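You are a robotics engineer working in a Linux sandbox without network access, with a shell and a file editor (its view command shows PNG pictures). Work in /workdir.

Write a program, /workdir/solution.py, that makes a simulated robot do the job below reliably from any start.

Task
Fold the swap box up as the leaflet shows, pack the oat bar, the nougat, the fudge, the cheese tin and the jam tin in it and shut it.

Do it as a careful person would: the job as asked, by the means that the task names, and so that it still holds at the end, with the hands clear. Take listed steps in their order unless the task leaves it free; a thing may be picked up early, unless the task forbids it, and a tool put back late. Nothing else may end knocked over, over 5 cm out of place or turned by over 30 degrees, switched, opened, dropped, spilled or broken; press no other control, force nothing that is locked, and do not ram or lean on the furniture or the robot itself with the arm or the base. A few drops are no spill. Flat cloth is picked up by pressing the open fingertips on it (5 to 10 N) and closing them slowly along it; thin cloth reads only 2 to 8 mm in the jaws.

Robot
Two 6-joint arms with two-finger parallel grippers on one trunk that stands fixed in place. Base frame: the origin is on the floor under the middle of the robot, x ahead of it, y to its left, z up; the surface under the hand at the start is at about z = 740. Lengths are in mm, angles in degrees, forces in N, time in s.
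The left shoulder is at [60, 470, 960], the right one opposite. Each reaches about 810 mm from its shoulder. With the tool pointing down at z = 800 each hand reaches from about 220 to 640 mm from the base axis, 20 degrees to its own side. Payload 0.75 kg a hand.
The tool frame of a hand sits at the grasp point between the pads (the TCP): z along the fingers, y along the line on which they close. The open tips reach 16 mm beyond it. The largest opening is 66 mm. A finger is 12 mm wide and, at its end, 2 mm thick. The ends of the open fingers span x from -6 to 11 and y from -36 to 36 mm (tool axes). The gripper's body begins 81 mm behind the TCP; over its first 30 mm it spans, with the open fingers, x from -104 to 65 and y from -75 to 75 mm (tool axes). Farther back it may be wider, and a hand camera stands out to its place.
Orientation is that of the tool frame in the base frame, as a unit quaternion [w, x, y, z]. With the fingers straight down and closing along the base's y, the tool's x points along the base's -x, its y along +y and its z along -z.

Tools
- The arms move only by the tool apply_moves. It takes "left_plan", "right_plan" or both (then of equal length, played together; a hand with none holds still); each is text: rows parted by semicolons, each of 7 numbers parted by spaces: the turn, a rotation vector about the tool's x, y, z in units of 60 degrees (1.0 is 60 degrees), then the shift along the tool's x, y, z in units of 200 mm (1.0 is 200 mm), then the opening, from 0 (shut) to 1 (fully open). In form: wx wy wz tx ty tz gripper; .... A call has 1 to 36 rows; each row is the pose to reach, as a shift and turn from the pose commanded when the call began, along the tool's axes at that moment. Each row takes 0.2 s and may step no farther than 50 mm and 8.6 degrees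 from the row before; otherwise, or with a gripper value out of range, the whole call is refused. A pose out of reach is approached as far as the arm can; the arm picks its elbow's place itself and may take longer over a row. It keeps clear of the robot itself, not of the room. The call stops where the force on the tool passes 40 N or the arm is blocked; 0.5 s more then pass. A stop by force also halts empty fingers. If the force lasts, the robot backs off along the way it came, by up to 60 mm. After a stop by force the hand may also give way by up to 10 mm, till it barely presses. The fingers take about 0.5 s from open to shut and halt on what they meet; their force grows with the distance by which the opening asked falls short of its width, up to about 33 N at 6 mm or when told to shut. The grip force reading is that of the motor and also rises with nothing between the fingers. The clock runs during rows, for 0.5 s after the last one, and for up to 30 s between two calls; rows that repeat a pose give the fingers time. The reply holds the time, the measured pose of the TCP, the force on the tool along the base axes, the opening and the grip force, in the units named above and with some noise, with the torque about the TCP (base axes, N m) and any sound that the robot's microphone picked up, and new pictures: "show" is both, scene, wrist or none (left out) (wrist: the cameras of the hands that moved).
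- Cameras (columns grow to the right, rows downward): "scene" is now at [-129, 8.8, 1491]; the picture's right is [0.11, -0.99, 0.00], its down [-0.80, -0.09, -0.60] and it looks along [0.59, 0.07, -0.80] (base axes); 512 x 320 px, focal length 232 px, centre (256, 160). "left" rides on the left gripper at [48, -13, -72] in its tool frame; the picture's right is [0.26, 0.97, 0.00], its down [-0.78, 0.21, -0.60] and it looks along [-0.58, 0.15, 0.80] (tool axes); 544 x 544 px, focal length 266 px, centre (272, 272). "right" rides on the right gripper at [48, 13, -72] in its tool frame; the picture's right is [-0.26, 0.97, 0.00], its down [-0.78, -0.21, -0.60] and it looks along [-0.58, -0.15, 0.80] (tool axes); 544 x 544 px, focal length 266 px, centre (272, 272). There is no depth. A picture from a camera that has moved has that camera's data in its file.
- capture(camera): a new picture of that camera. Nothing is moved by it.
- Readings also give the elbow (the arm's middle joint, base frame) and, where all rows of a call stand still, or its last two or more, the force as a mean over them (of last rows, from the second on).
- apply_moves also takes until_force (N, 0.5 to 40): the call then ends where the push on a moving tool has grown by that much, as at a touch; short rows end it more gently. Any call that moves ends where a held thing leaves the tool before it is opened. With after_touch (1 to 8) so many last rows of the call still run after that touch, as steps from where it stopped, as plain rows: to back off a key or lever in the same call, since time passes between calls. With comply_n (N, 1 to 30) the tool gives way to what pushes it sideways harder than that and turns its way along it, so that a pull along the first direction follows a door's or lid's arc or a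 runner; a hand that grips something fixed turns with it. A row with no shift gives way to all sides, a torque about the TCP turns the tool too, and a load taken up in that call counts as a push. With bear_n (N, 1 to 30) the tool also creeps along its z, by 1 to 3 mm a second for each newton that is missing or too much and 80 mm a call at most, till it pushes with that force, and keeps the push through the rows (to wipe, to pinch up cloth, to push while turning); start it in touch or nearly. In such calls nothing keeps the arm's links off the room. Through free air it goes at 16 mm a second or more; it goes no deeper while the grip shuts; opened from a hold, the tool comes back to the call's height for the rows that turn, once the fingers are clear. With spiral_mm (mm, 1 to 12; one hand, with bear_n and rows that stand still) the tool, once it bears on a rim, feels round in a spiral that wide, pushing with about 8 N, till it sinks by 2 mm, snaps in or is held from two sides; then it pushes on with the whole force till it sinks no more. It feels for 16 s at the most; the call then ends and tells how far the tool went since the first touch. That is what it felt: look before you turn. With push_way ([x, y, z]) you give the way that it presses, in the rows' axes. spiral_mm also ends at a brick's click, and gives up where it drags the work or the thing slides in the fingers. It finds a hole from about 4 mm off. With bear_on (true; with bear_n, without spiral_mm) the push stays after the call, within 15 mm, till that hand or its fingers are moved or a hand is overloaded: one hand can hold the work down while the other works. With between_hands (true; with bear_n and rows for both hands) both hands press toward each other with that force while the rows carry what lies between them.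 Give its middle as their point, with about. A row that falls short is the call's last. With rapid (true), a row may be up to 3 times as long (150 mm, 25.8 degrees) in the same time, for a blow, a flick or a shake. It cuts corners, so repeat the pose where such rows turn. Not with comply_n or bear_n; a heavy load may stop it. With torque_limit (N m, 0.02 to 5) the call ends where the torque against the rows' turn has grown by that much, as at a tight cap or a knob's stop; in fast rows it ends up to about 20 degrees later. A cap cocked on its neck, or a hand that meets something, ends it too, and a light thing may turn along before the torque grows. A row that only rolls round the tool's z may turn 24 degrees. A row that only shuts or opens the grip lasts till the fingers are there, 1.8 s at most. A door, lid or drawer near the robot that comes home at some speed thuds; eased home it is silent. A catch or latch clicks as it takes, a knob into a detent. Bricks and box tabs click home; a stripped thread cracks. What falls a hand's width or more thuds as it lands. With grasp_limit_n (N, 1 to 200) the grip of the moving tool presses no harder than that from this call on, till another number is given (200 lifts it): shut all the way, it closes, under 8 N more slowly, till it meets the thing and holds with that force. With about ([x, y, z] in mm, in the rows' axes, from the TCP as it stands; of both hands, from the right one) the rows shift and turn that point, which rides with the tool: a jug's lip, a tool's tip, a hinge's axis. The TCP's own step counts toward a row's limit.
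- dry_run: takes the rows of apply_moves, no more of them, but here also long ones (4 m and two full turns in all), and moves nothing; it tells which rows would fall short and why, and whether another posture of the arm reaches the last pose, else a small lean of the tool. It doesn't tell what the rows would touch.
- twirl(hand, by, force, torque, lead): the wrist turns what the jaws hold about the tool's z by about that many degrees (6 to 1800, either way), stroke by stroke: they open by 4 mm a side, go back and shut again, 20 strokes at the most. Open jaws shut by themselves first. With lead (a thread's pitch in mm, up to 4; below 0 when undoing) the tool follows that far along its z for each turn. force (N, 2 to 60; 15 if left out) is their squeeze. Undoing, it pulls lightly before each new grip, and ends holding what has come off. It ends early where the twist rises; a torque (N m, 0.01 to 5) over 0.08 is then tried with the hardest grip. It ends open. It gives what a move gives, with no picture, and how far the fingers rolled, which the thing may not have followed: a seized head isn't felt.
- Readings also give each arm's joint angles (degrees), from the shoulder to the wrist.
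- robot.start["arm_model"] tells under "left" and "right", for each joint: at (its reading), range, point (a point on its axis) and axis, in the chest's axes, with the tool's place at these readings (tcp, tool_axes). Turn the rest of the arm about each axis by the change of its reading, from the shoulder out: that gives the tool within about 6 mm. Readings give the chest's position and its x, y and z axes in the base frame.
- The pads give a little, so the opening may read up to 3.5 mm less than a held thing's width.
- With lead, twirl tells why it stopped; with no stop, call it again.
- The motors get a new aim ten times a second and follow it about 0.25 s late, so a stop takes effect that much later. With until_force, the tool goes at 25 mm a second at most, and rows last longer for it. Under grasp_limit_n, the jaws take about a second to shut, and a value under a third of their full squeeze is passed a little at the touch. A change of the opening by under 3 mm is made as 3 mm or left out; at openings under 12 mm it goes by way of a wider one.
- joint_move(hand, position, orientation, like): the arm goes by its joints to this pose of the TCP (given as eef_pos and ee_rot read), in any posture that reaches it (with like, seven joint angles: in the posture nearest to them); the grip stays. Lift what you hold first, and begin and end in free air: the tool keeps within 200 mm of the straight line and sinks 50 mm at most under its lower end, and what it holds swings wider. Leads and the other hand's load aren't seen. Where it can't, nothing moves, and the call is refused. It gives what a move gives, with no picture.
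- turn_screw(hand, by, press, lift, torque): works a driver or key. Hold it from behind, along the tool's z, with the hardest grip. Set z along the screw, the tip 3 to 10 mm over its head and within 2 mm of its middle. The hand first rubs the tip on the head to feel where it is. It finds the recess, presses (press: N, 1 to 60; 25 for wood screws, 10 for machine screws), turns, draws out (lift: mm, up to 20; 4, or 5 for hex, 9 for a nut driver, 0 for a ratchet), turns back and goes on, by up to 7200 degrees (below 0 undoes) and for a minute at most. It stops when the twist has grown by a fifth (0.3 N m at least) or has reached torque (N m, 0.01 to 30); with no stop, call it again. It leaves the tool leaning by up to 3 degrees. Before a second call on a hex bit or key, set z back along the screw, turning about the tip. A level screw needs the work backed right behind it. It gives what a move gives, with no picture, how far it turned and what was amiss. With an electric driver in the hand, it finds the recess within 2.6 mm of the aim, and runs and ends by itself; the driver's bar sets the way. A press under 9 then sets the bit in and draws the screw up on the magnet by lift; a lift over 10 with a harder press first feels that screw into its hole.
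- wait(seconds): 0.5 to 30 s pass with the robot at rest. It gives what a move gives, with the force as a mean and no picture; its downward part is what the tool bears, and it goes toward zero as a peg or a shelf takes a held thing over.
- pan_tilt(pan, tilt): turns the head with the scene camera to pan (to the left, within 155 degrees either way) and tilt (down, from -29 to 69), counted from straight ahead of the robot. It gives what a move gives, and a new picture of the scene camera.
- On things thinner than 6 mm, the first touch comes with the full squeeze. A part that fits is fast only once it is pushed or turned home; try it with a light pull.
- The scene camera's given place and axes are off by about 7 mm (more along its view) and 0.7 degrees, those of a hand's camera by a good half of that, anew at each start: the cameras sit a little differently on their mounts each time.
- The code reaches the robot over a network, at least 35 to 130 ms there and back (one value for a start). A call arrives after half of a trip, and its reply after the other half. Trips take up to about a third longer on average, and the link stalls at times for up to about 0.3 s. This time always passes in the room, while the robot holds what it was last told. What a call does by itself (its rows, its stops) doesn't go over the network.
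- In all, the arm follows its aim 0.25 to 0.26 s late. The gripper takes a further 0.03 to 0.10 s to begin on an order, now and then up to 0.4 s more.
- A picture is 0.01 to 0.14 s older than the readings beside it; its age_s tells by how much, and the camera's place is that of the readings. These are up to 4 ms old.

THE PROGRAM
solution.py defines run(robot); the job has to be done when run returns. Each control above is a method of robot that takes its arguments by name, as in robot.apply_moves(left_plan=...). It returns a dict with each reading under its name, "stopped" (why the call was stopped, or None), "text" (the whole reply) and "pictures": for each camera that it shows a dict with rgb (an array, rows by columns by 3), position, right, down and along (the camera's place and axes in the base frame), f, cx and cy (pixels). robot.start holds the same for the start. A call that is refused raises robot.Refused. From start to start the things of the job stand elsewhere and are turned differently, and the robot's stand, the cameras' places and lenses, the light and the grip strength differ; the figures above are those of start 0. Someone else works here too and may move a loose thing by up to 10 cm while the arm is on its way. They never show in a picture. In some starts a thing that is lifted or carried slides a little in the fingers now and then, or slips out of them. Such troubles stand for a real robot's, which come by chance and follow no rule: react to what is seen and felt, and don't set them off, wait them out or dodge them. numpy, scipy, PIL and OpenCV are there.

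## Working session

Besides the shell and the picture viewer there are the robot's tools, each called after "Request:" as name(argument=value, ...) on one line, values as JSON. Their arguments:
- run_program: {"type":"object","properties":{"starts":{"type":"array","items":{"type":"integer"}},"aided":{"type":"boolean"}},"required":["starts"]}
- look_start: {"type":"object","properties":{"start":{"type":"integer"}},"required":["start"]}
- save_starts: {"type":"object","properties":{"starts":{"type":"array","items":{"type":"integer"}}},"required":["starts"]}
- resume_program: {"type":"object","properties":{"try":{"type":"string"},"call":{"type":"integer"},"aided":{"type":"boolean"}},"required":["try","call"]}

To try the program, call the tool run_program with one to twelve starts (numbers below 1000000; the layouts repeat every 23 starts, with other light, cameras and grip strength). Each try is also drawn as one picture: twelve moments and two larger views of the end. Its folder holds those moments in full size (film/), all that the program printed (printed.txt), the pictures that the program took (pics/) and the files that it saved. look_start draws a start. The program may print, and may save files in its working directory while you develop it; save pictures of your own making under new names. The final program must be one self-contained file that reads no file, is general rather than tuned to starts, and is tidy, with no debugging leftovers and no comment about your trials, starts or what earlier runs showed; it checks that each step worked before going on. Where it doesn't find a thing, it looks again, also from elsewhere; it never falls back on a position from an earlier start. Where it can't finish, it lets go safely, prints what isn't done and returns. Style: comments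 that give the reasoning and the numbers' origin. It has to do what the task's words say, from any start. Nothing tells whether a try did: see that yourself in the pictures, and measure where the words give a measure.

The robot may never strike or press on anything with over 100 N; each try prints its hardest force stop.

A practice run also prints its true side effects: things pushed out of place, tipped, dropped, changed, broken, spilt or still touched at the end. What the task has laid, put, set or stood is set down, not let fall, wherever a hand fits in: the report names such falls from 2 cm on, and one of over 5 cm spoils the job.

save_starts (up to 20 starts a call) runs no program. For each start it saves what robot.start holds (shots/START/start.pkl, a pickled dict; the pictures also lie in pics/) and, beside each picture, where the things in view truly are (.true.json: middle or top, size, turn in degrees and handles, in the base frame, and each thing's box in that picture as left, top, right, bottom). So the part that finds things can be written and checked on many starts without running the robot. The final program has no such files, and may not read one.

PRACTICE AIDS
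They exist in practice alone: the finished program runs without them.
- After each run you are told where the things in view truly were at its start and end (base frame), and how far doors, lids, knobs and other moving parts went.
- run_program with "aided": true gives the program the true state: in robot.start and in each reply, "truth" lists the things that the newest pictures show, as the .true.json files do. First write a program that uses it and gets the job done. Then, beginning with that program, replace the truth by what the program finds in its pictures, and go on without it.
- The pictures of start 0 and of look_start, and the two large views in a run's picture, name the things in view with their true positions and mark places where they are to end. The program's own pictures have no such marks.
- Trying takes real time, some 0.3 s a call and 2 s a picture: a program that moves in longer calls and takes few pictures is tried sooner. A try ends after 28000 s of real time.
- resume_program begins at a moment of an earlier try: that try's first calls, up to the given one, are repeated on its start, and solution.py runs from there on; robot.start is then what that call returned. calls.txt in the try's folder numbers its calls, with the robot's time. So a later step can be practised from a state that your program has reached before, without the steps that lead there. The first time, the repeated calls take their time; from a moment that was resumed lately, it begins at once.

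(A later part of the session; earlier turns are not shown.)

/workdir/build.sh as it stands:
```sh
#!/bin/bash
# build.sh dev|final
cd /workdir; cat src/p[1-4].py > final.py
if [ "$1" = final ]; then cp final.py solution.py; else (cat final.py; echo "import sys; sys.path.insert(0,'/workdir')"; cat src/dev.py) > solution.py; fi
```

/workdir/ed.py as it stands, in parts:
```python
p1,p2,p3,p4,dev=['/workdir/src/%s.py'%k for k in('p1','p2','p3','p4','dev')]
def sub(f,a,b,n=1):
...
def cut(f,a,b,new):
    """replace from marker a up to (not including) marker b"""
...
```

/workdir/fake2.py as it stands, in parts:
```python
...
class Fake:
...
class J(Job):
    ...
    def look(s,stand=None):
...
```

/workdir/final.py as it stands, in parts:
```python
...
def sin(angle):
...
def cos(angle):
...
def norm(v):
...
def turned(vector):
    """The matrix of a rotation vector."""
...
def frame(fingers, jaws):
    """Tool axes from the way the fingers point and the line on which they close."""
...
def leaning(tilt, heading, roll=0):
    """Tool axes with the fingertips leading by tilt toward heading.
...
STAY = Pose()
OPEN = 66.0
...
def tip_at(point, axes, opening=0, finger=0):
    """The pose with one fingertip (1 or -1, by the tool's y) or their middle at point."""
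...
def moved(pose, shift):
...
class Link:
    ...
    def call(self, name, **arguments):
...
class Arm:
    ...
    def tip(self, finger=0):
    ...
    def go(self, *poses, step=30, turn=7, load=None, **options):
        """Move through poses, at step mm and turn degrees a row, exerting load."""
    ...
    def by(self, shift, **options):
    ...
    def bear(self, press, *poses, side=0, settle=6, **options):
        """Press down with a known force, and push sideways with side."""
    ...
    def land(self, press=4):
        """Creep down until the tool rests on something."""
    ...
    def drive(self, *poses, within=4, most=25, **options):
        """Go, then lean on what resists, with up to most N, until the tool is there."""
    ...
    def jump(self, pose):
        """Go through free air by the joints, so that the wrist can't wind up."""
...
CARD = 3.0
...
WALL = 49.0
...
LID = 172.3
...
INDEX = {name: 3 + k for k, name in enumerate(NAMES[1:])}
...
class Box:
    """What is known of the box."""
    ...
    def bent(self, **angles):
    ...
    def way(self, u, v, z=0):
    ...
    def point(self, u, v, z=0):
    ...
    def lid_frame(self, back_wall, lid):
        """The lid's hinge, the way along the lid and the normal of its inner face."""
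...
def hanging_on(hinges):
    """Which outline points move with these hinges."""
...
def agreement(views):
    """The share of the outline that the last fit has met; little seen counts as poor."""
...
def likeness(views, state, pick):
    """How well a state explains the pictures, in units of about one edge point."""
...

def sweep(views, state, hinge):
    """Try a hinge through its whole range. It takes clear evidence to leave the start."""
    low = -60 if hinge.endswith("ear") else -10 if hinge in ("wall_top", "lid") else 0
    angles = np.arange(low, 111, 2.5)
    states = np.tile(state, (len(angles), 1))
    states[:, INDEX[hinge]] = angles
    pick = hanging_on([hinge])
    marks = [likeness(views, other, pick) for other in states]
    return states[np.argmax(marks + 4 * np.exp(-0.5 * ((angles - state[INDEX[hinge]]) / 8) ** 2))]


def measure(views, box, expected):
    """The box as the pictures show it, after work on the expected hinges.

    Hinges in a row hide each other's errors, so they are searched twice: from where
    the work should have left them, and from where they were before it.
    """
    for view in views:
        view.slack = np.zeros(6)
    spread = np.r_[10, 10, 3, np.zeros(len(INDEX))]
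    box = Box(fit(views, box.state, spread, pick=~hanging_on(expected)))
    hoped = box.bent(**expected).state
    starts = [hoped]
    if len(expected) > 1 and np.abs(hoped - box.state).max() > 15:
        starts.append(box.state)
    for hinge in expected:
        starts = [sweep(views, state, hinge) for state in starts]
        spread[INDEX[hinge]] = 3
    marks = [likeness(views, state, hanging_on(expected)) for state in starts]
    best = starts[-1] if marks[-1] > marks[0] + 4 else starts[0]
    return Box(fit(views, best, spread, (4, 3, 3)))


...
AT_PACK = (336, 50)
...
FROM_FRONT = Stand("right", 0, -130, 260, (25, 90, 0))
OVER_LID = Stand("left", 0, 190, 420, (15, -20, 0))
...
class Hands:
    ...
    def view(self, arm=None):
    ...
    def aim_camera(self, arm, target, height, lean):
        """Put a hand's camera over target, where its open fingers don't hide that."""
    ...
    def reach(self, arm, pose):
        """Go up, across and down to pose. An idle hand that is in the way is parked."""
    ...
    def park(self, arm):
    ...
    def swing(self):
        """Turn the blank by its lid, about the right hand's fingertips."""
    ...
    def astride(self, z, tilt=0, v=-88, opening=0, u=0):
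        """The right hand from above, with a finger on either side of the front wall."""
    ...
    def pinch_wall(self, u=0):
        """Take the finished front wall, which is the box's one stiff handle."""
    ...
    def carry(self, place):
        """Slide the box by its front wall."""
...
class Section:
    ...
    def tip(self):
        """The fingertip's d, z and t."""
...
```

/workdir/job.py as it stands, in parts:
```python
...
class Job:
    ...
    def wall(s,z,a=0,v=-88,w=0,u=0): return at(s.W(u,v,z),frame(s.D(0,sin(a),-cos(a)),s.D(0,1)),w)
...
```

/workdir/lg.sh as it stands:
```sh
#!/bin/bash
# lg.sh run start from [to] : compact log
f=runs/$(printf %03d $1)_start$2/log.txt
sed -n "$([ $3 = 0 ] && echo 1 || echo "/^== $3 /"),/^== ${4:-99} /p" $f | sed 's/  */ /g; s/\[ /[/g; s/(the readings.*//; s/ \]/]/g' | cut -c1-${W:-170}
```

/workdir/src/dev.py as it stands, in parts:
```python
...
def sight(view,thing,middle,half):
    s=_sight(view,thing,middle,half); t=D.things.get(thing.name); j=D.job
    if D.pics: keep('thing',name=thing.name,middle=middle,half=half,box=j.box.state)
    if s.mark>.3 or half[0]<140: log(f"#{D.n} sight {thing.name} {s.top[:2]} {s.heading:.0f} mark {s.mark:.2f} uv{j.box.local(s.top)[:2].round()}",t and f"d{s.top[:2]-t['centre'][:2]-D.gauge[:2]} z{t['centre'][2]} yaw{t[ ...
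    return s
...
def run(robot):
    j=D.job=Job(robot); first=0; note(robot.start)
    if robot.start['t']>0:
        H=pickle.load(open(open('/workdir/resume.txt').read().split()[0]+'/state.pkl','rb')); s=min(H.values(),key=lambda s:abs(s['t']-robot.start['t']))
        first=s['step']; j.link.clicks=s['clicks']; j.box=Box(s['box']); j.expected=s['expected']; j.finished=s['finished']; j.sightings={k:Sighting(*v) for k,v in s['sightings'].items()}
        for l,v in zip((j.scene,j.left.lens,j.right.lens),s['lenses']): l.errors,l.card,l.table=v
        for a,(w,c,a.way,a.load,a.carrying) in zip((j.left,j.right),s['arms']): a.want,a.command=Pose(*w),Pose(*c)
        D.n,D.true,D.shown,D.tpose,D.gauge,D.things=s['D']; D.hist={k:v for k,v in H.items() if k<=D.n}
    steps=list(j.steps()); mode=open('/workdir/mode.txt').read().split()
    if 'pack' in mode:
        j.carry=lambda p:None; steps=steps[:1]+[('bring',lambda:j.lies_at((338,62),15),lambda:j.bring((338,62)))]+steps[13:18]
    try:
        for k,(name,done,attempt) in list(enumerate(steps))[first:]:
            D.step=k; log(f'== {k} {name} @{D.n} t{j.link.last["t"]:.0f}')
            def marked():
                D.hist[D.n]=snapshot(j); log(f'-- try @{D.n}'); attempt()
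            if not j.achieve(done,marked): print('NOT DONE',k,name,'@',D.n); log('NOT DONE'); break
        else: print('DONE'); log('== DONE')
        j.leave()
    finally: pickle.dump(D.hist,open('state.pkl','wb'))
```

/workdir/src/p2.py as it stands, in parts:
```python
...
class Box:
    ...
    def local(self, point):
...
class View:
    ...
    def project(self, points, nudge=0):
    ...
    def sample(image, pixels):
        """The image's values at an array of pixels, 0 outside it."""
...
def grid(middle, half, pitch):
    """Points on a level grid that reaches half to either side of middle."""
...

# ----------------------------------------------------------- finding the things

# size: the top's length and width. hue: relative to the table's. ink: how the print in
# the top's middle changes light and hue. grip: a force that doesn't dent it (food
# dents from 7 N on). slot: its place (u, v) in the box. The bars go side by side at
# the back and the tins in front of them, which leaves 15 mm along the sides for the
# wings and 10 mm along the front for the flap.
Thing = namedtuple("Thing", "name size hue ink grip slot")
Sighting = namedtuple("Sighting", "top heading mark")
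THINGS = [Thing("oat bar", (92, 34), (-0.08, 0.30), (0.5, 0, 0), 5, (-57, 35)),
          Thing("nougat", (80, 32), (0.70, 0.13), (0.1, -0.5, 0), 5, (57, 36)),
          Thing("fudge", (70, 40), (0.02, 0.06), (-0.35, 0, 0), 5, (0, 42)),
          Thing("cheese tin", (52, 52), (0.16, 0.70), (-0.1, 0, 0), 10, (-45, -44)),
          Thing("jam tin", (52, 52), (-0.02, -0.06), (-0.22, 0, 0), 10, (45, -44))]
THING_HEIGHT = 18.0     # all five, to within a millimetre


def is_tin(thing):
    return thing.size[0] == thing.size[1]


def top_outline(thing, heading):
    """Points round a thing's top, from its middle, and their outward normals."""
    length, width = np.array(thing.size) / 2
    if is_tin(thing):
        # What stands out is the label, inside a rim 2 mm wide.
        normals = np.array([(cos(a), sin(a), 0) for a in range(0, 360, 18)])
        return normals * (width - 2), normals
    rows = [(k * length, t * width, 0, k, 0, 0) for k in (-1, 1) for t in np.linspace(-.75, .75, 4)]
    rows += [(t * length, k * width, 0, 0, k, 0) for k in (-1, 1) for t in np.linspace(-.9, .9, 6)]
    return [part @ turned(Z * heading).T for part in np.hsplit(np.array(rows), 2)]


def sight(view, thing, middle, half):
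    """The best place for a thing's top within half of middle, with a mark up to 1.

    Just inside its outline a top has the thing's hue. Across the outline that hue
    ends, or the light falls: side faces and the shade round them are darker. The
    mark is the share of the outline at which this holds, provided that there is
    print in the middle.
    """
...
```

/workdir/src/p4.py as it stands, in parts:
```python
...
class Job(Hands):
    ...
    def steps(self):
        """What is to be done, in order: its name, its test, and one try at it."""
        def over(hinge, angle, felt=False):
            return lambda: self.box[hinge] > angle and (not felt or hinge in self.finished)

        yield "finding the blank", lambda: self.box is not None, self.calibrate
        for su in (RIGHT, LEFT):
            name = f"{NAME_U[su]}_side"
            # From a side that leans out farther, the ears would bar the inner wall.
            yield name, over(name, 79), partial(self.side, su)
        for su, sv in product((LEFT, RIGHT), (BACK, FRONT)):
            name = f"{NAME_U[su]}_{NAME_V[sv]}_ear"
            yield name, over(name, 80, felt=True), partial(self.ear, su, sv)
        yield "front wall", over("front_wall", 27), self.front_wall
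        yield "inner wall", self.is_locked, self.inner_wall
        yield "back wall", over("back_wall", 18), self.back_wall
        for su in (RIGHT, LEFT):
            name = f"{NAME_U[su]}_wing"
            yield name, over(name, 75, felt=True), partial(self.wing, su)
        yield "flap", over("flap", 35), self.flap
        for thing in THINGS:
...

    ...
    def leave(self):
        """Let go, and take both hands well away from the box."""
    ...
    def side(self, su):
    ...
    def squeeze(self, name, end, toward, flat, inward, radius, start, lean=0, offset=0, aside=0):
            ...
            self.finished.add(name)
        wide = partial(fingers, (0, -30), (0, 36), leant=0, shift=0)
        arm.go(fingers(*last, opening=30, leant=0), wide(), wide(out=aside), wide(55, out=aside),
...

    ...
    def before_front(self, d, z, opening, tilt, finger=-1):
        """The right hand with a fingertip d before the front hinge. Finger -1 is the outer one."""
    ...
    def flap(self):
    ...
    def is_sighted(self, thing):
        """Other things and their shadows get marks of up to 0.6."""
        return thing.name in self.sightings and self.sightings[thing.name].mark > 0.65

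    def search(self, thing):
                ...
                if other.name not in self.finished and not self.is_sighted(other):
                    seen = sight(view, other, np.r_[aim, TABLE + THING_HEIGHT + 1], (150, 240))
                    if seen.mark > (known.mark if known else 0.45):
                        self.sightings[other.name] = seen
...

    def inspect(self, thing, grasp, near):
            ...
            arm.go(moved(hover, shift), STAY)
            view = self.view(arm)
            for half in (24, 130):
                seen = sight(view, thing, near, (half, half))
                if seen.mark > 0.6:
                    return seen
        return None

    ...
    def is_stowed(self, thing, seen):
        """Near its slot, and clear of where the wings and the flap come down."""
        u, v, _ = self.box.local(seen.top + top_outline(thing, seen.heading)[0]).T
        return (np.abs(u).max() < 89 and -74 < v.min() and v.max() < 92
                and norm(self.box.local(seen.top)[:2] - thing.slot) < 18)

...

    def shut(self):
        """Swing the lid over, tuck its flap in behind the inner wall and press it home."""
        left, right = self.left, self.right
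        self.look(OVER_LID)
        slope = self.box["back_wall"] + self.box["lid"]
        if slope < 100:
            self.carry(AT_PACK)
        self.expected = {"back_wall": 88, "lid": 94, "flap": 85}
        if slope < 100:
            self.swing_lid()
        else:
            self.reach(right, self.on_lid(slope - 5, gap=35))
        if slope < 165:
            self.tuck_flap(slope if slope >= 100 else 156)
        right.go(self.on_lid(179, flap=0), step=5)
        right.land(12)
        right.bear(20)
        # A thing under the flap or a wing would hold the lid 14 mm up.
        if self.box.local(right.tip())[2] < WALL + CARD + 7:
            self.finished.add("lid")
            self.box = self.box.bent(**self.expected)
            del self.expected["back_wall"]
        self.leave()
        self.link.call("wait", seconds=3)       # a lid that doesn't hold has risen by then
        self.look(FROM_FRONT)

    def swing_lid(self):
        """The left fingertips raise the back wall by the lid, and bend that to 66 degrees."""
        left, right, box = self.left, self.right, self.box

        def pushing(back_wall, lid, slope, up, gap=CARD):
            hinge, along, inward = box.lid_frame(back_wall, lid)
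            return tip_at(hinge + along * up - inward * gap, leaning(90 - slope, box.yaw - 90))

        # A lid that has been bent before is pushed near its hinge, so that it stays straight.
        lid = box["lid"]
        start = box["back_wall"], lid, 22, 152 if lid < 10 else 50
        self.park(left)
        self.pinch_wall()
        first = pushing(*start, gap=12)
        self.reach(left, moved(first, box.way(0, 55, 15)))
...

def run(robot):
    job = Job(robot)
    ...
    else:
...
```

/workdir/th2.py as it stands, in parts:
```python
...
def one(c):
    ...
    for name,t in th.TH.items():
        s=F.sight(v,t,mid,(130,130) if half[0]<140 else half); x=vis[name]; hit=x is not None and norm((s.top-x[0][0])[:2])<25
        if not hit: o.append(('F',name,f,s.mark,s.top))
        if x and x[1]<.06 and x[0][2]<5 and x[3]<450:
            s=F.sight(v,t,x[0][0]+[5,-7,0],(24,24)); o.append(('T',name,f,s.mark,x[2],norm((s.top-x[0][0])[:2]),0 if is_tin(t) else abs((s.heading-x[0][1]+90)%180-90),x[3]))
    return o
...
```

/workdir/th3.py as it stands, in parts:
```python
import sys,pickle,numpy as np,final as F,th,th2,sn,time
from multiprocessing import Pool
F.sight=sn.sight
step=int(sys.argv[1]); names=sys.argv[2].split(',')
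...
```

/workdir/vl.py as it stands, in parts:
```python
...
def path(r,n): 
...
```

View /tmp/m.png

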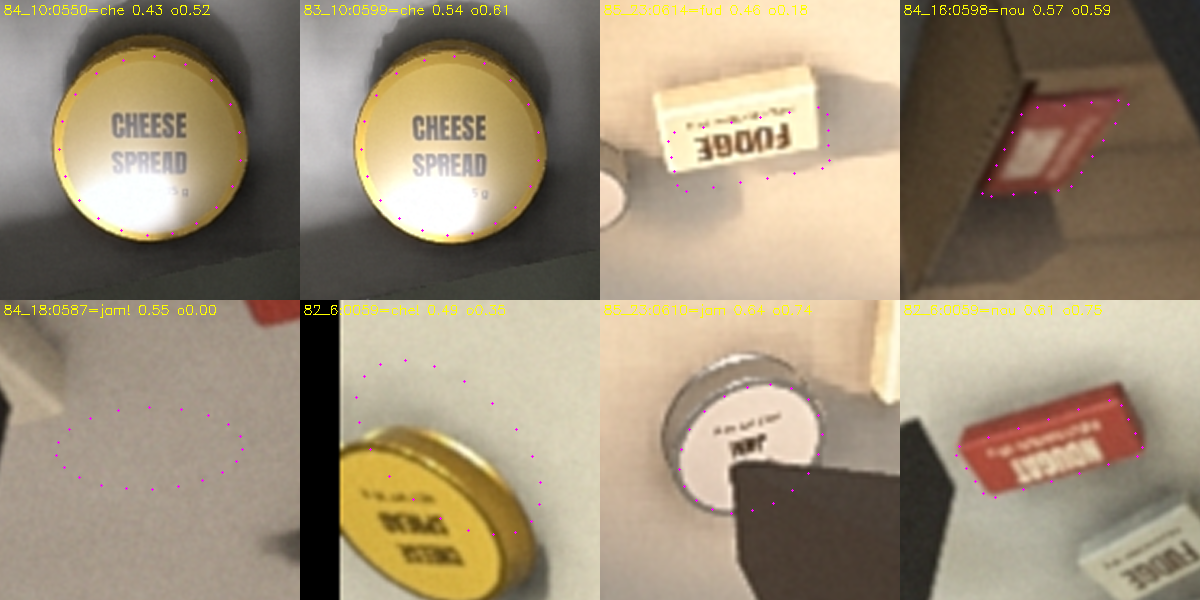

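```bash
cd /workdir && cat ed.py && cp src/p2.py /tmp/p2_before_label.py && python3 - <<'E'
from ed import *
s=open('src/p2.py').read()
i=s.index('# ----------------------------------------------------------- finding the things')
s=s[:i]+'''# ----------------------------------------------------------- finding the things

# size: the top's length and width. hue: relative to the table's. grip: a force that
# doesn't dent it (food dents from 7 N on). slot: its place (u, v) in the box. The
# bars go side by side at the back and the tins in front of them, which leaves 15 mm
# along the sides for the wings and 10 mm along the front for the flap. ink: 1 for
# light print and -1 for dark. lines: the label's words, with their width, their
# height and their place above its middle, as measured in pictures.
Thing = namedtuple("Thing", "name size hue grip slot ink lines")
Sighting = namedtuple("Sighting", "top heading mark")
RATION = "FIELD RATION 50 g"
THINGS = [Thing("oat bar", (92, 34), (-0.08, 0.30), 5, (-57, 35), 1,
                [("OAT BAR", 48, 14, 5), (RATION, 61, 6, -8.5)]),
          Thing("nougat", (80, 32), (0.70, 0.13), 5, (57, 36), 1,
                [("NOUGAT", 42, 13.5, 5.5), (RATION, 53, 5.5, -7.5)]),
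          Thing("fudge", (70, 40), (0.02, 0.06), 5, (0, 42), -1,
                [("FUDGE", 42, 16.5, 6.3), (RATION, 47, 5, -10)]),
          Thing("cheese tin", (52, 52), (0.16, 0.70), 10, (-45, -44), -1,
                [("CHEESE", 19.5, 6.5, 7.8), ("SPREAD", 20, 6.5, -2.2), ("NET WT 35 g", 21.5, 3.5, -10.5)]),
          Thing("jam tin", (52, 52), (-0.02, -0.06), 10, (45, -44), -1,
                [("PLUM", 15, 6.5, 7.8), ("JAM", 12, 6.5, -2.2), ("NET WT 40 g", 21.5, 3.5, -10.5)])]
THING_HEIGHT = 18.0     # all five, to within a millimetre
SURE = 0.56             # a label gets a mark of about 0.75, and anything else up to 0.45


def is_tin(thing):
    return thing.size[0] == thing.size[1]


def strokes(image):
    """What is as fine as lettering in an image with a pixel to the millimetre."""
    return cv2.GaussianBlur(image, (0, 0), 1) - cv2.GaussianBlur(image, (0, 0), 4)


def label(thing):
    """The print on a thing's top. Its strokes are 0.18 as thick as its letters are high."""
    size, fine = np.array(thing.size), 4
    sheet = np.zeros(size[::-1] * fine, np.float32)
    for words, width, height, up in thing.lines:
        written = cv2.putText(np.zeros((200, 1600), np.uint8), words, (5, 120),
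                              cv2.FONT_HERSHEY_SIMPLEX, 4, 1)
        dots = np.argwhere(written[::-1].T)
        dots = (dots - dots.min(0)) / np.ptp(dots, axis=0) - 0.5
        pen = 0.18 * height
        for dot in (dots * [width - pen, height - pen] + [0, up] + size / 2) * fine:
            cv2.circle(sheet, tuple(map(int, dot)), round(pen * fine / 2), thing.ink, -1)
    image = strokes(cv2.resize(sheet, thing.size, interpolation=cv2.INTER_AREA))
    return image[9:-9, 9:-9] if is_tin(thing) else image[2:-2, 4:-4]    # without the rim


def sight(view, thing, middle, within):
    """Where near middle a thing's top is, with a mark up to 1.

    The picture is redrawn as from straight above, and correlated with the label at
    every heading. Places of the wrong hue, or with nothing but grain, don't count.
    """
    pattern, hue = label(thing), np.array(thing.hue)
    size, half = pattern.shape[::-1], within + thing.size[0] // 2
    pixels = view.project(grid(middle, (half, half), 1)).reshape(2 * half + 1, -1, 2)
    fine = strokes(view.sample(view.light, pixels))
    # Sheen and shade make a hue paler or deeper, but hardly change it otherwise.
    off = (view.sample(view.hue, pixels) - view.lens.table - hue) @ np.c_[hue, hue[::-1] * [1, -1]]
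    like = np.exp(-0.5 * norm(off / norm(hue) / (0.05 + np.array([0.45, 0.12]) * norm(hue))) ** 2)
    layers = np.dstack([fine, like / 0.4, np.abs(fine) / 0.015]).astype(np.float32)

    def best_at(heading):
        turn = cv2.getRotationMatrix2D((half, half), heading, 1)
        image = cv2.warpAffine(layers, turn, fine.shape)
        marks = cv2.matchTemplate(image[..., 0], pattern, cv2.TM_CCOEFF_NORMED)
        counts = np.minimum(1, cv2.blur(image, size, anchor=(0, 0))[:len(marks), :len(marks.T)])
        _, mark, _, corner = cv2.minMaxLoc(marks * counts[..., 1] * counts[..., 2])
        place = np.add(corner, np.subtract(size, 1) / 2) - half
        return Sighting(middle + turned(Z * heading)[:, :2] @ place, heading, mark)

    heading = 0
    for turns in (np.arange(-180, 180, 6.0), np.arange(-3, 3.1, 1.5)):
        best = max(map(best_at, heading + turns), key=lambda seen: seen.mark)
        heading = best.heading
    return best._replace(heading=0) if is_tin(thing) else best
'''
open('src/p2.py','w').write(s)
sub(p4,'''        """Other things and their shadows get marks of up to 0.6."""
        return thing.name in self.sightings and self.sightings[thing.name].mark > 0.65''','''        return thing.name in self.sightings and self.sightings[thing.name].mark > SURE''')
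sub(p4,'''THING_HEIGHT + 1], (150, 240))
                    if seen.mark > (known.mark if known else 0.45):''','''THING_HEIGHT + 1], 220)
                    if seen.mark > (known.mark if known else 0.4):''')
sub(p4,'''            view = self.view(arm)
            for half in (24, 130):
                seen = sight(view, thing, near, (half, half))
                if seen.mark > 0.6:
                    return seen
''','''            seen = sight(self.view(arm), thing, near, 130)
            if seen.mark > SURE:
                return seen
''')
sub(p4,'''        u, v, _ = self.box.local(seen.top + top_outline(thing, seen.heading)[0]).T
        return (np.abs(u).max() < 89 and -74 < v.min() and v.max() < 92
                and norm(self.box.local(seen.top)[:2] - thing.slot) < 18)''','''        middle, half = self.box.local(seen.top)[:2], np.array(thing.size) / 2
        if not is_tin(thing):
            half = np.abs(turned(Z * (seen.heading - self.box.yaw))[:2, :2]) @ half
        return (abs(middle[0]) + half[0] < 91 and middle[1] - half[1] > -76
                and middle[1] + half[1] < 94 and norm(middle - thing.slot) < 18)''')
sub(dev,"if s.mark>.3 or half[0]<140:","if s.mark>.4 or half<140:")
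E
./build.sh dev
sed -i 's/s=F.sight(v,t,mid,(130,130) if half\[0\]<140 else half)/s=F.sight(v,t,mid,130 if np.ravel(half)[0]<140 else 220)/; s/\[5,-7,0\],(24,24))/[5,-7,0],24)/' th2.py
sed -i 's/^F.sight=sn.sight//; s/,sn,time/,time,cv2/; s/^for a in sys.argv\[3:\].*/cv2.setNumThreads(1)/' th3.py
OMP_NUM_THREADS=1 timeout 570 python3 th3.py 4 oat,nou,fud,che,jam
```

```text
p1,p2,p3,p4,dev=['/workdir/src/%s.py'%k for k in('p1','p2','p3','p4','dev')]
def sub(f,a,b,n=1):
    s=open(f).read(); assert s.count(a)>=1,(f,a); assert n==0 or s.count(a)==n,(f,a,s.count(a)); open(f,'w').write(s.replace(a,b))
def cut(f,a,b,new):
    """replace from marker a up to (not including) marker b"""
    s=open(f).read(); i=s.index(a); j=s.index(b,i); open(f,'w').write(s[:i]+new+s[j:])
150 views 157 s
oat bar  28 med 0.81 p10 0.79 low 82_7:0061=0.74 84_14:0547=0.78 83_10:0514=0.79 | err [1.5 4.2] 1.0
oat bar box 24 med 0.79 p10 0.71 low 85_28:0537=0.44 82_8:0209=0.71 82_7:0197=0.71 | err [1.5 7.4] 1.0
    false 84_19:0683=0.40@268,-402 84_1:0628=0.40@264,-402 84_1:0603=0.39@462,-246 83_1:0574=0.38@270,-574
nougat  33 med 0.79 p10 0.73 low 84_6:0536=0.59 85_25:0545=0.72 84_10:0504=0.73 | err [1.5 4.2] 2.0
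nougat box 21 med 0.77 p10 0.73 low 83_1:0589=0.72 85_23:0608=0.72 83_8:0595=0.73 | err [0.9 2.2] 2.0
    false 83_1:0574=0.47@488,-490 85_23:0610=0.45@494,-488 83_8:0604=0.44@464,-492 84_17:0614=0.43@540,-496
fudge  42 med 0.75 p10 0.70 low 85_23:0614=0.57 84_6:0553=0.65 82_9:0173=0.66 | err [1.9 5.3] 2.0
fudge box 18 med 0.72 p10 0.70 low 84_16:0620=0.69 85_27:0564=0.69 84_17:0639=0.70 | err [0.9 3.4] 1.0
    false 82_7:0088=0.49@770,-205 83_1:0574=0.47@450,-400 85_34:0568=0.46@344,-396 82_8:0076=0.46@462,-402
cheese tin  38 med 0.92 p10 0.89 low 83_10:0557=0.65 82_6:0061=0.86 84_14:0547=0.88 | err [1.7 4.4] 0
cheese tin box 12 med 0.90 p10 0.79 low 81_5:0617=0.60 84_14:0616=0.79 84_6:0604=0.79 | err [1.8 3.5] 0
    false 83_8:0613=0.51@244,89 83_1:0539=0.50@243,83 85_35:0595=0.49@247,102 83_1:0565=0.48@248,81
jam tin  47 med 0.87 p10 0.78 low 85_23:0610=0.63 85_23:0612=0.65 85_23:0684=0.66 | err [1.6 3.4] 0
jam tin box 5 med 0.86 p10 0.85 low 84_14:0616=0.84 81_5:0617=0.85 84_6:0604=0.86 | err [1.1 2.3] 0
    false 82_4:0122=0.47@471,-213 84_6:0578=0.47@431,135 85_25:0545=0.46@381,-261 83_10:0557=0.46@188,-387
```

```bash
cd /workdir && for k in Lw Rw Lbe Rbe Lfe Rfe; do echo -n "$k: "; grep -h ' look ' runs/08[45]_start*/log.txt | grep -o "$k:[0-9-]*/[0-9-]*?\?" | awk -F'[:/]' '$2>78||$3+0>78{printf "%s/%s ",$2,$3}'; echo; done; W=150 ./lg.sh 085 34 11 11 | tail -22
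```

```text
Lw: 91/92 90/172? 93/92 89/172? 90/93 91/95 90/92 90/172? 89/89 92/92 94/94 88/93 96/92 89/93 92/172? 88/92 90/93 91/94 88/88 90/94 88/92 92/92 79/172? 89/92 
Rw: 89/93 92/172? 90/93 90/93 92/172? 93/94 88/92 92/172? 91/172? 92/93 89/93 92/94 91/94 90/94 90/122? 91/94 91/93 89/92 92/93 91/94 89/92 91/93 92/93 108/93 92/93 
Lbe: 92/94 95/95 93/94 95/94 95/92 92/92 79/79 94/94 92/93 95/94 93/93 95/94 97/96 98/97 96/96 95/96 93/93 93/94 92/92 95/94 97/96 93/93 93/94 95/95 95/94? 95/94 
Rbe: 77/79 91/93 80/80 96/96 93/93 95/93 92/93 77/79 93/93 93/94 76/79 95/96 78/79 93/93 77/79 96/96 95/95 79/79 95/95 93/94 93/94 92/94 92/94 92/93 77/79 96/96 97/96 95/94 95/97 95/94 93/93 89/93 95/93 
Lfe: 98/93 97/94 97/95 95/92 95/93 97/94 79/78 98/96 98/96 95/93 97/94 98/95 93/94 95/93 97/94 97/93 97/94 97/93 97/95 95/96 95/95 98/95 98/94 96/94 90/90? 97/94 
Rfe: 95/94 95/94 97/94 95/93 95/94 97/93 92/92 79/77 97/94 95/94 94/94 97/94 98/93 97/95 96/94 97/95 98/94 94/94 98/94 96/94 98/94 79/78 97/95 94/94 94/94 90/90? 95/93 ./lg.sh: line 3: printf: 085: invalid octal number
sed: can't read runs/000_start34/log.txt: No such file or directory
```

```bash
cd /workdir && sed -n '/^== 18/,$p' runs/085_start27/log.txt | cut -c1-170 | head -60; grep 'sight' runs/085_start27/log.txt | tail -12 | cut -c1-120
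```

```text
== 18 shutting the lid @606 t1184
-- try @606
#608 look [336  50   2] d[-1.2  0.9 -0. ] 111/120 134/134 68/77   
#613 pinch_wall:1293<swing_lid R e[ 0  1 -3] F[3 3 6] w8.3 
#614 pinch_wall:1293<swing_lid R e[ 0  1 -3] F[3 3 6] w8.3 
#615 reach:1181<swing_lid L e[ 0 -1 -3] F[0 0 3] w0.0  box[327  52   2]
#617 swing_lid:1958<shut L e[ 1 -2  2] F[3 1 3] w0.0 
#618 swing_lid:1959<shut R e[ 1  0 -3] F[-2 -3  6] w8.3 
#619 swing_lid:1960<shut L e[2 1 5] F[-4  6  3] w0.0 lid=16
#620 swing_lid:1963<shut R e[ 1  1 -1] F[2 2 3] w32.3 
#621 swing_lid:1966<shut L e[ 1 -2  8] F[-3  5  4] w0.0 bw=91 lid=56
#622 swing_lid:1968<shut R e[ 0  1 -2] F[ 6  3 -7] w32.3 
#623 swing_lid:1969<shut L e[ 2 -3  8] F[-4  5  4] w0.0 lid=62
#624 swing_lid:1970<shut R e[-2  2  0] F[2 3 4] w0.0 lid=70
#625 swing_lid:1972<shut L e[ 2 -2  3] F[ 6 -4 -6] w0.0 
#626 tuck_flap:1992<shut R e[-1  1  0] F[0 0 3] w0.0 
#627 tuck_flap:1994<shut L e[ 1 -2  5] F[-5  5  0] w65.7 
#628 tuck_flap:1995<shut L e[1 0 0] F[-5  6  2] w65.7  box[328  48   2]
#629 tuck_flap:1996<shut L e[ -2   0 -13] F[-4  5 13] w66.0 
#630 tuck_flap:1996<shut L e[-2  0  0] F[-3  5 12] w66.0 
#631 tuck_flap:1997<shut L e[-2  0  0] F[ 2  4 16] w65.6 
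#632 tuck_flap:1998<shut R e[-1  1  1] F[ 8 12 -1] w53.4 
#633 tuck_flap:2000<shut R e[-8  8  3] F[ 7  6 -4] w37.4 bw=89 flap=124
#634 tuck_flap:2000<shut R e[-9  6  1] F[ 4  4 -1] w37.1 flap=120
#635 tuck_flap:2000<shut R e[-8  6  1] F[5 7 0] w37.5 flap=119
#636 tuck_flap:2000<shut R e[1 0 1] F[3 5 0] w37.5 flap=114 box[334  45   3]
#637 tuck_flap:2002<shut R e[3 0 1] F[ 0 -1  0] w37.0 lid=82 flap=112 !!stopped in row 8 (right hand): the held thing left the tool; the commanded pose is now the measure
#638 tuck_flap:2002<shut L e[0 0 0] F[ 1  2 20] w65.8 
#639 tuck_flap:2002<shut R e[ 3 -1  0] F[ 0  1 -1] w36.9 flap=111
#640 tuck_flap:2003<shut R e[ 4  7 19] F[ -6 -11  11] w56.6 Lbe=89 Rbe=89 bw=86 flap=88
#641 shut:1931 R e[ 4  8 26] F[ -9 -15  20] w55.8 
#642 shut:1932 R e[ 3  6 27] F[-1  1 14] w57.4 lid=80
#643 shut:1932 R e[3 6 0] F[ 1  0 14] w57.4 
#644 shut:1933 R e[3 7 0] F[ 3  6 21] w57.1 
#645 withdraw:1205<back_off R e[ 3  3 -1] F[ -6 -11   6] w65.7 wt=86 iw=93
#646 withdraw:1206<back_off R e[ 2  2 -5] F[ 0  1 -6] w66.0 
#647 withdraw:1205<back_off L e[ 1 -1  0] F[-4  4  2] w65.6 lid=72 flap=68
#648 withdraw:1206<back_off L e[ 2 -3  0] F[ 5 -5 -6] w65.7 
#650 park:1187<leave R e[ 2  2 -7] F[ 8  5 -1] w66.0 bw=51 lid=47
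#652 shut:1940 R e[ 1  2 -7] F[ 5  3 -1] w66.0 
#654 look [344  44   2] d[-2.  -0.2  0.2] 122/170 149/179 bw:8/51? lid:94/47 flap:2/67  BADLOOK
-- try @654
#656 look [343  42   3] d[-2.3 -1.8  1. ] 144/198 50/111   
#656 TROUBLE a pose is out of reach ['reach:1181', 'shut']
#659 look [348  42   2] d[ 2.4 -2.3  0. ] 116/172 128/182 bw:7/51? lid:95/47 flap:-1/67  BADLOOK
-- try @659
#662 TROUBLE the box can't be made out ['look:1135', 'shut']
#662 look [348  42   2] d[ 2.2 -2.3  0.1] 104/158 53/114   
#665 look [348  42   2] d[ 2.5 -2.3 -0. ] 95/154 130/185   
-- try @665
#668 look [344  42   2] d[-1.7 -2.3 -0.2] 103/144 53/113   
#669 reach:1181<shut R e[-1  0  1] F[ -6 -11  -1] w0.0 bw=44 lid=42
#670 tuck_flap:1992<shut R e[2 2 1] F[2 2 3] w0.0 
#671 tuck_flap:1994<shut L e[  1 -33  41] F[-11   1  33] w66.0 Lbe=117 lid=108 flap=134 Lw=103 Rw=102 box[392  64  14]
#672 tuck_flap:1995<shut L e[  5   3 139] F[0 1 0] w66.0 lid=110 flap=114 Lw=108 Rw=105 box[399  76  18] !!stopped in row 2 (left hand): the force on the tool passed its 
#672 TROUBLE stopped in row 2 (left hand): the force on the tool passed its limit at 47 N (the readings are from after the stop); the commanded pose is now the measured o
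#673 withdraw:1205<back_off L e[ 0 -3  4] F[-3  3  0] w65.8 flap=94
#674 withdraw:1206<back_off L e[ 0 -3  7] F[ 2 -1 -5] w65.7 Lbe=94 lid=83 flap=77 Lw=93 Rw=93
#675 rise:1173<back_off L e[ 0 -1  8] F[ 1 -2 -5] w65.7 lid=56 flap=73
#677 park:1187<reach R e[3 1 8] F[ 8  6 -2] w0.0 bw=18
#549 sight fudge [ 454. -206.] 114 mark 0.48 uv[ 110. -258.] d[-5.3  0.4] z748.0 yaw-70.0 tilt0
#549 sight jam tin [ 456. -220.] 90 mark 0.33 uv[ 111. -272.] d[-64.3 110.4] z749.0 yaw-74.0 tilt0
#551 sight fudge [ 457. -206.] 110 mark 0.86 uv[ 113. -258.] d[-2.3  0.4] z748.0 yaw-70.0 tilt0
#551 sight jam tin [ 519. -328.] 90 mark 0.88 uv[ 171. -382.] d[-1.3  2.4] z749.0 yaw-74.0 tilt0
#554 sight fudge [ 458. -211.] 110 mark 0.81 uv[ 114. -263.] d[-1.3 -4.6] z748.0 yaw-70.0 tilt0
#564 sight fudge [335.2  91.5] 92 mark 0.96 uv[ 0. 43.] d[-1.1 -2.1] z751.0 yaw-88.0 tilt0
#568 sight cheese tin [ 285. -332.] 90 mark 0.91 uv[ -63. -379.] d[-1.3  0.4] z749.0 yaw-109.0 tilt0
#578 sight cheese tin [292.8   5.2] 90 mark 0.84 uv[-45. -42.] d[-0.5  2.6] z752.0 yaw-108.0 tilt0
#582 sight jam tin [ 518. -331.] 90 mark 0.84 uv[ 170. -385.] d[-2.3 -0.6] z749.0 yaw-74.0 tilt0
#593 sight jam tin [ 532. -274.] 90 mark 0.89 uv[ 183. -328.] d[-3.3  0.4] z749.0 yaw-76.0 tilt0
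#596 sight jam tin [ 535. -274.] 90 mark 0.86 uv[ 186. -328.] d[-0.3  0.4] z749.0 yaw-76.0 tilt0
#606 sight jam tin [385.    5.9] 90 mark 0.83 uv[ 46. -43.] d[1.7 2.2] z752.0 yaw-75.0 tilt0
```

```bash
cd /workdir && python3 - <<'E'
from ed import *
sub(p2,"anything else up to 0.45","anything else up to 0.5")
# wings and ears
sub(p4,'''        wide = partial(fingers, (0, -30), (0, 36), leant=0, shift=0)''','''        # The front finger stays well behind the tab's edge, which it would drag along.
        wide = partial(fingers, (0, radius + 2 - OPEN), (0, radius + 2), leant=0, shift=0)''')
sub(p4,"over(name, 80, felt=True)","over(name, 85, felt=True)")
sub(p4,'''            yield name, over(name, 75, felt=True)''','''            # A wing that stands out farther would come down on top of the side.
            yield name, over(name, 84, felt=True)''')
# joint sweep
cut(p2,'def sweep(','def measure(','''def sweep(views, state, *hinges):
    """Try hinges through their whole range. It takes clear evidence to leave the start."""
    lows = [-60 if hinge.endswith("ear") else -10 if hinge in ("wall_top", "lid") else 0
            for hinge in hinges]
    angles = list(product(*(np.arange(low, 111, 2.5 * len(hinges)) for low in lows)))
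    states = np.tile(state, (len(angles), 1))
    states[:, [INDEX[hinge] for hinge in hinges]] = angles
    pick = hanging_on(hinges)
    marks = [likeness(views, other, pick) for other in states]
    return states[np.argmax(marks + 4 * np.exp(-0.5 * (norm(states - state) / 8) ** 2))]


''')
sub(p2,'''        starts.append(box.state)
''','''        starts.append(box.state)
    if "back_wall" in expected and "lid" in expected:   # either can stand in for the other
        starts = [hoped, sweep(views, box.state, "back_wall", "lid")]
''')
cut(p4,'    def shut(self):','def run(robot):','''    def shut(self):
        """Swing the lid over, tuck its flap in behind the inner wall and press it home."""
        self.look(OVER_LID)
        slope = self.box["back_wall"] + self.box["lid"]
        if slope < 105:         # beyond that, the lid is in the way of the front wall
            self.carry(AT_PACK)
        self.expected = {"back_wall": 88, "lid": 94, "flap": 85}
        if slope < 170:
            self.swing_lid()
            for _ in range(3):
                self.tuck_flap()
                if self.press_lid() < 22:       # on top of the wall, the flap leaves 30 mm
                    break
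        else:                   # the flap is in already
            self.reach(self.right, self.on_lid(170, flap=0))
            self.press_lid()
        self.leave()
        self.link.call("wait", seconds=3)       # a lid that doesn't hold has risen by then
        self.look(FROM_FRONT)

    def swing_lid(self):
        """The left fingertips raise the back wall by the lid, and bend that to 66 degrees."""
        left, right, box = self.left, self.right, self.box

        def pushing(back_wall, lid, slope, up, gap=CARD):
            hinge, along, inward = box.lid_frame(back_wall, lid)
            return tip_at(hinge + along * up - inward * gap, leaning(90 - slope, box.yaw - 90))

        def stop(tilt):
            return self.before_front(2 + tilt / 60, 20 + 0.3 * tilt, 32, tilt)

        # A lid that has been bent before is pushed near its hinge, so that it bends no more.
        lid = box["lid"]
        start = box["back_wall"], lid, 22, 152 if lid < 10 else 50
        raised = np.linspace(start, (90, lid + 8, 26, start[3] - 12), 10)
        first = pushing(*start, gap=12)
        self.park(left)
        # The right hand holds a wide open box down. Before the lid gets to it, it leans
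        # out of the way, and stays as a stop.
        if lid < 20:
            self.pinch_wall()
        else:
            self.reach(right, moved(stop(55), box.way(0, -25)))
            right.go(stop(55), step=10)
        self.reach(left, moved(first, box.way(0, 55, 15)))
        left.go(first)
        right.go(load=-Z * 4 * (lid < 20))
        left.go(*[pushing(*step) for step in raised], pushing(90, max(lid + 8, 18), 28, 140), step=12)
        if lid < 20:
            right.go(stop(0), STAY, *[stop(tilt) for tilt in (15, 30, 45, 55)], load=0)
        left.go(*[pushing(90, max(lid + 8, angle), 26 + angle / 4, up)
                  for angle, up in ((28, 138), (40, 132), (50, 120), (60, 105))], step=10)
        right.by(box.way(0, -70, 10))
        left.go(pushing(90, 66, 42, 100), step=5)
        # The right hand takes the lid over, and the left becomes a stop behind the box.
        right.go(tip_at(box.point(0, -150, 160), self.on_lid(156).R), self.on_lid(156, gap=35),
                 self.on_lid(161), step=20)
        left.go(pushing(90, 66, 42, 100, gap=50), tip_at(box.point(0, 135, 110), left.want.R))
        behind = partial(tip_at, axes=leaning(10, box.yaw - 90, 180), opening=OPEN)
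        left.jump(behind(box.point(0, 135, 110)))
        left.go(behind(box.point(0, 125, 12)), behind(box.point(0, 100, 12)), step=15)
        left.land(8)
        left.go(load=box.way(0, -5, -18))
        right.go(self.on_lid(161, lean=10), step=8, turn=5)

    def on_lid(self, slope, flap=None, down=28, lean=30, gap=3.5):
        """The right hand with a finger on the lid and, given its angle, one on the flap.

        Both are on the outside, the one 28 mm from the flap's crease and the other down.
        """
        hinge, along, inward = self.box.lid_frame(90, slope - 90)
        crease = hinge + along * LID
        upper = crease - along * 28 - inward * gap
        if flap is None:
            return tip_at(upper, self.astride(0, lean).R)
        lower = (crease + (along * cos(flap) + inward * sin(flap)) * down
                 + (along * sin(flap) - inward * cos(flap)) * 3.5)
        span = upper - lower
        return tip_at((upper + lower) / 2, frame(np.cross(span, self.box.way(1, 0)), span), norm(span))

    def tuck_flap(self):
        right = self.right
        right.go(self.on_lid(161, 20), self.on_lid(161, 50), step=8, turn=5, load=0)
        # At 112 degrees the flap's end passes inside the inner wall.
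        right.drive(*[self.on_lid(161, flap) for flap in (65, 80, 95, 112)], step=5, turn=5,
                    load=self.box.way(0, 8), most=20)
        right.go(self.on_lid(166, 112), self.on_lid(171, 112), step=4)
        # The lower finger draws up the flap as it lets go, to clear the wall's top.
        right.go(self.on_lid(172, 100, 17), self.on_lid(174, 60, 17), self.on_lid(176, 10),
                 step=4, turn=4, load=0)

    def press_lid(self):
        """Press the lid down, and tell how far above the walls it has stopped."""
        right = self.right
        right.go(self.on_lid(179, flap=0), step=5)
        right.land(12)
        right.bear(20)
        gap = self.box.local(right.tip())[2] - WALL - CARD
        if gap < 7:     # a thing under the flap or a wing would hold the lid 14 mm up
            self.finished.add("lid")
            self.box = self.box.bent(**self.expected)
            del self.expected["back_wall"]
        return gap


''')
E
./build.sh dev; cat fake2.py | head -70; cat ev2.py
```

```text
"""offline stand-in for final.py: follows commands exactly, warns on reach / joint limits / clearances"""
import sys,json,pickle,copy,numpy as np
import final as F
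from final import *
np.set_printoptions(precision=0,suppress=True,linewidth=200)
F.STIFFNESS*=8
class Fake:
    class Refused(Exception): pass
    def __init__(s,start):
        s.start=pickle.load(open(f'/workdir/shots/{start}/start.pkl','rb')); s.T={t['name']:t for t in json.load(open(f'/workdir/shots/{start}/pics/000_scene.true.json'))['things']}
        s.st={h:Pose(np.array(s.start[h+'_eef_pos']),Rotation.from_quat(np.roll(s.start[h+'_ee_rot'],-1)).as_matrix(),66.) for h in SIDE}; s.n=s.t=0; s.said={}; s.q={h:inverse(h,*s.st[h][:2]) for h in SIDE}
    def chk(s,w):
        for h in SIDE:
            q=inverse(h,*s.st[h][:2],s.q[h])
            if q is None: w['reach '+h]=s.st[h].p; continue
            if np.abs(q-s.q[h]).max()>45: w['jerk '+h]=q-s.q[h]
            s.q[h]=q
            if min(*(q-LOWEST),*(HIGHEST-q))<3 or q[2]>152: w['joint '+h]=q
            P,r=spheres(h,s.st[h]); d=norm(np.maximum(P[:,[0,2]]-DECK,0))-r
            for k,z,lim in(('table',(P[10:,2]-r[10:]).min()-740,22),('parts',(norm(P-np.clip(P,[335,475,0],[485,600,822]))-r).min(),25),('deck',d.min(),10)):
                if z<lim: w[k+' '+h]=min(z,w.get(k+' '+h,99))
            c=norm(P-np.clip(P,[335,475,0],[485,600,822]))-r
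            if 'why' in sys.argv and c.min()<12: print('     ',s.n+1,c.argmin(),c.min().round(),P[c.argmin()],s.st[h].R[:,0].round(1)*10)
        (P,r),(Q,t)=[spheres(h,s.st[h]) for h in SIDE]; d=(norm(P[:,None]-Q)-r[:,None]-t).min()
        if d<12: w['hands']=min(d,w.get('hands',99))
    def rep(s,w):
        s.n+=1; f=sys._getframe(); o=[]
        while f:
            if isinstance(f.f_locals.get('self'),Hands): o.append(f'{f.f_code.co_name}:{f.f_lineno}')
            f=f.f_back
        for k,v in w.items():
            if s.n-s.said.get(k,-99)>6 or k[:5]=='parts': print('  WARN',s.n,o[:3],k,np.round(v,0))
            s.said[k]=s.n
        r=dict(s.start); r.update(stopped=None,text='click' if o and o[0].startswith('inner_wall') else '',t=s.t); names=[x.split(':')[0] for x in o]
        for h in SIDE:
            p,R,g=s.st[h]; q=s.q[h]; k=-SIDE[h]
            if g<1: g=9 if 'pinch_wall' in names else 5 if 'squeeze' in names else s.width if 'pack' in names and h=='right' else 2
            r.update({h+'_eef_pos':p,h+'_ee_rot':np.roll(Rotation.from_matrix(R).as_quat(),1),h+'_grip_width':g,h+'_joint angles':[k*q[0],q[1],0,q[2],k*q[3],q[4],k*q[5]]})
        return r
    def apply_moves(s,left_plan=None,right_plan=None,**kw):
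        h='left' if left_plan else 'right'; p0,R0,_=s.st[h]; w={}; prev=np.zeros(7)
        for r in np.array([[float(v) for v in r.split()] for r in (left_plan or right_plan).split(';')]):
            assert norm(r[3:6]-prev[3:6])*200<50.01 and norm(turn_of(turned(prev[:3]*60).T@turned(r[:3]*60)))<8.6; prev=r
            p,R,g=p0+R0@r[3:6]*200,R0@turned(r[:3]*60),r[6]*66
            if 'bear_n' in kw: p[2]+=743-min((p+R@[0,k*g/2,16])[2] for k in(-1,1))
            s.st[h]=Pose(p,R,g); s.chk(w); s.t+=.2
        s.t+=.5
        return s.rep(w)
    def wait(s,seconds): return s.rep({})
    def pan_tilt(s,**kw): return s.rep({})
class J(Job):
    skew=0
    def calibrate(s):
        t=s.link.robot.T['swap box']; s.park(s.right); s.park(s.left)
        for a in s.arms.values():
            for x,y,z,*l in CALIBRATION[a.hand]: a.jump(Pose(np.array([x,y,TABLE+z]),leaning(*l),OPEN))
            s.park(a)
        s.box=Box(np.r_[t['centre'][:2],t['yaw'],np.zeros(14)])
    def drag(s,place): super().drag(place); s.box=s.box.placed(s.box.origin,YAW+s.skew)
    def look(s,stand=None):
        if stand: s.aim_camera(s.arms[stand.hand],s.box.point(stand.u,stand.v),*stand[3:])
        s.box=s.box.bent(**s.expected); s.expected={}
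    def view(s,arm=None): return None
    def pack(s,t): s.link.robot.width=t.size[1]; super().pack(t)
    def inspect(s,thing,grasp,near): s.cur=Sighting(near,90 if near[1]>-50 else s.link.robot.T.get(thing.name,{'yaw':90})['yaw'],1); r=super().inspect(thing,grasp,near); s.cur=None; return r
def fsight(view,thing,middle,half):
    if getattr(job,'cur',None): return job.cur
    t=job.link.robot.T.get(thing.name,{'centre':[400,-300],'yaw':90}); return Sighting(np.r_[t['centre'][:2],759],t['yaw'],1)
F.sight=fsight
if __name__=='__main__':
"""ev2.py RUN... : replay recorded looks with the current final.py"""
import sys,glob,numpy as np,final as F,vl
from final import *
from multiprocessing import Pool
def one(f):
    d=vl.load(f); V=d['V']; exp=d['expected']; box=Box(d['prior'])
    if 'lid' in exp and exp.get('back_wall',0)>70: return None
    b=measure(V,box,exp); sh=agreement(V)
    e=b.state-d['xt']; hs={k:round(e[INDEX[k]]) for k in exp if k in d['fresh']}
    return f,e[:3],hs,sh
if __name__=='__main__':
    fs=[f for r in sys.argv[1:] for f in sorted(glob.glob(f'runs/{r}/looks/*look.pkl')) if int(f.split('/')[-1][:4])<700 and not(('start6' in f or 'start7' in f) and '083' in f and int(f.split('/')[-1][:4])>230)]
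    R=[r for r in Pool(2).map(one,fs) if r]
    E=np.array([r[1] for r in R]); H=np.array([v for r in R for v in r[2].values()]); S=np.array([r[3] for r in R])
    print(len(R),'pos rms',np.sqrt((E**2).mean(0)).round(2),'hinge rms %.2f'%np.sqrt((H**2).mean()),'share',np.percentile(S,(0,1,5,20,50)).round(2).tolist())
    for f,e,hs,sh in R:
        if np.abs(e).max()>4 or any(abs(v)>5 for v in hs.values()) or sh<.68: print(f[5:],e,hs,'%.2f'%sh)
```

```bash
cd /workdir && cat > fs.py <<'E'
import fake2,sys
from fake2 import *
for bw,lid,flap in((28,0,56),(38,17,56),(45,30,60),(51,47,67),(91,50,56),(88,90,85)):
    print('state',bw,lid); r=Fake(3); j=fake2.job=J(r); j.park(j.right); j.park(j.left)
    s=dict.fromkeys(INDEX,90); s.update(back_wall=bw,lid=lid,flap=flap); j.box=Box(np.r_[336,50,2,np.zeros(14)]).bent(**s)
    j.aim_camera(j.right,j.box.point(0,-130),260,(25,90,0))
    try: j.shut()
    except Trouble as t:
        import traceback; print('TROUBLE',t,[f'{f.name}:{f.lineno}' for f in traceback.extract_tb(t.__traceback__)][1:])
E
python3 fs.py; python3 - <<'E'
import sys,time; sys.path.insert(0,'/workdir')
import vl,glob,numpy as np
from final import *
for f in sorted(glob.glob('runs/085_start27/looks/*look.pkl')+glob.glob('runs/085_start34/looks/*look.pkl')+glob.glob('runs/085_start2[45]/looks/*look.pkl')):
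    d=vl.load(f); exp=d['expected']
    if 'lid' in exp and 'back_wall' in exp and int(f.split('/')[-1][:4])<720:
        t=time.time(); b=measure(d['V'],Box(d['prior']),exp); print(f[9:],[(k,round(b[k]),round(d['true'][k])) for k in exp],'%.2f %.1fs'%(agreement(d['V']),time.time()-t))
E
```

```text
state 28 0
  WARN 13 ['reach:1192', 'swing_lid:1971', 'shut:1935'] parts left 9.0
  WARN 14 ['swing_lid:1972', 'shut:1935'] parts left 15.0
  WARN 15 ['swing_lid:1973', 'shut:1935'] parts left 24.0
state 38 17
state 45 30
state 51 47
state 91 50
state 88 90
start27/looks/0654_look.pkl [('back_wall', 37, 51), ('lid', 63, 47), ('flap', 56, 67)] 0.91 3.5s
start27/looks/0659_look.pkl [('back_wall', 43, 51), ('lid', 60, 47), ('flap', 6, 67)] 0.65 3.5s
start27/looks/0680_look.pkl [('back_wall', 86, 18), ('lid', 96, 56), ('flap', 85, 73)] 0.23 3.3s
start27/looks/0710_look.pkl [('back_wall', 11, 19), ('lid', 64, 56), ('flap', 57, 73)] 0.82 3.6s
start34/looks/0615_look.pkl [('back_wall', 0, 91), ('lid', 46, 16), ('flap', 68, 58)] 0.35 5.0s
start34/looks/0619_look.pkl [('left_side', 8, 91), ('left_front_ear', 92, 90), ('left_back_ear', 95, 94), ('right_side', 110, 90), ('right_front_ear', 101, 90), ('right_back_ear', 92, 93), ('front_wall', 93, 90), ('wall_top', 92, 83), ('inner_wall', 99, 96), ('back_wall', -1, 91), ('lid', 54, 16), ('flap', 77, 58), ('left_wing', 28, 78), ('right_wing', 101, 93)] 0.53 6.9s
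start34/looks/0651_look.pkl [('back_wall', 27, 38), ('lid', 29, 17), ('flap', 42, 57)] 0.90 3.4s
start34/looks/0682_look.pkl [('back_wall', 36, 38), ('lid', 21, 18), ('flap', 50, 57)] 0.94 3.3s
start34/looks/0715_look.pkl [('back_wall', 32, 39), ('lid', 25, 18), ('flap', 47, 57)] 0.92 3.5s
```

```bash
cd /workdir && python3 - <<'E'
from ed import *
sub(p4,'''        lid = box["lid"]
        start = box["back_wall"], lid, 22, 152 if lid < 10 else 50
        raised = np.linspace(start, (90, lid + 8, 26, start[3] - 12), 10)
''','''        lid, bent = box["lid"], min(box["lid"] + 8, 55)
        start = box["back_wall"], lid, 22, 152 if lid < 10 else 50
        raised = np.linspace(start, (90, bent, 26, start[3] - 12), 10)
''')
sub(p4,"max(lid + 8, 18)","max(bent, 18)")
sub(p4,"max(lid + 8, angle)","max(bent, angle)")
sub(dev,"    if 'pack' in mode:","    if 'relook' in mode: j.expected={'back_wall':88,'lid':94,'flap':85}; j.look(FROM_FRONT)\n    if 'pack' in mode:")
E
./build.sh dev; echo relook > mode.txt; echo /workdir/runs/085_start27 > resume.txt; sed -n 650,658p runs/085_start27/calls.txt | cut -c1-100; grep -c . runs/085_start27/calls.txt
```

```text
650 1005.8 s apply_moves
651 1006.5 s apply_moves
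652 1008.8 s apply_moves
653 1010.0 s apply_moves
654 1011.5 s apply_moves
655 1012.2 s apply_moves
656 1012.3 s capture
657 1012.4 s capture
658 1012.5 s capture
970
```

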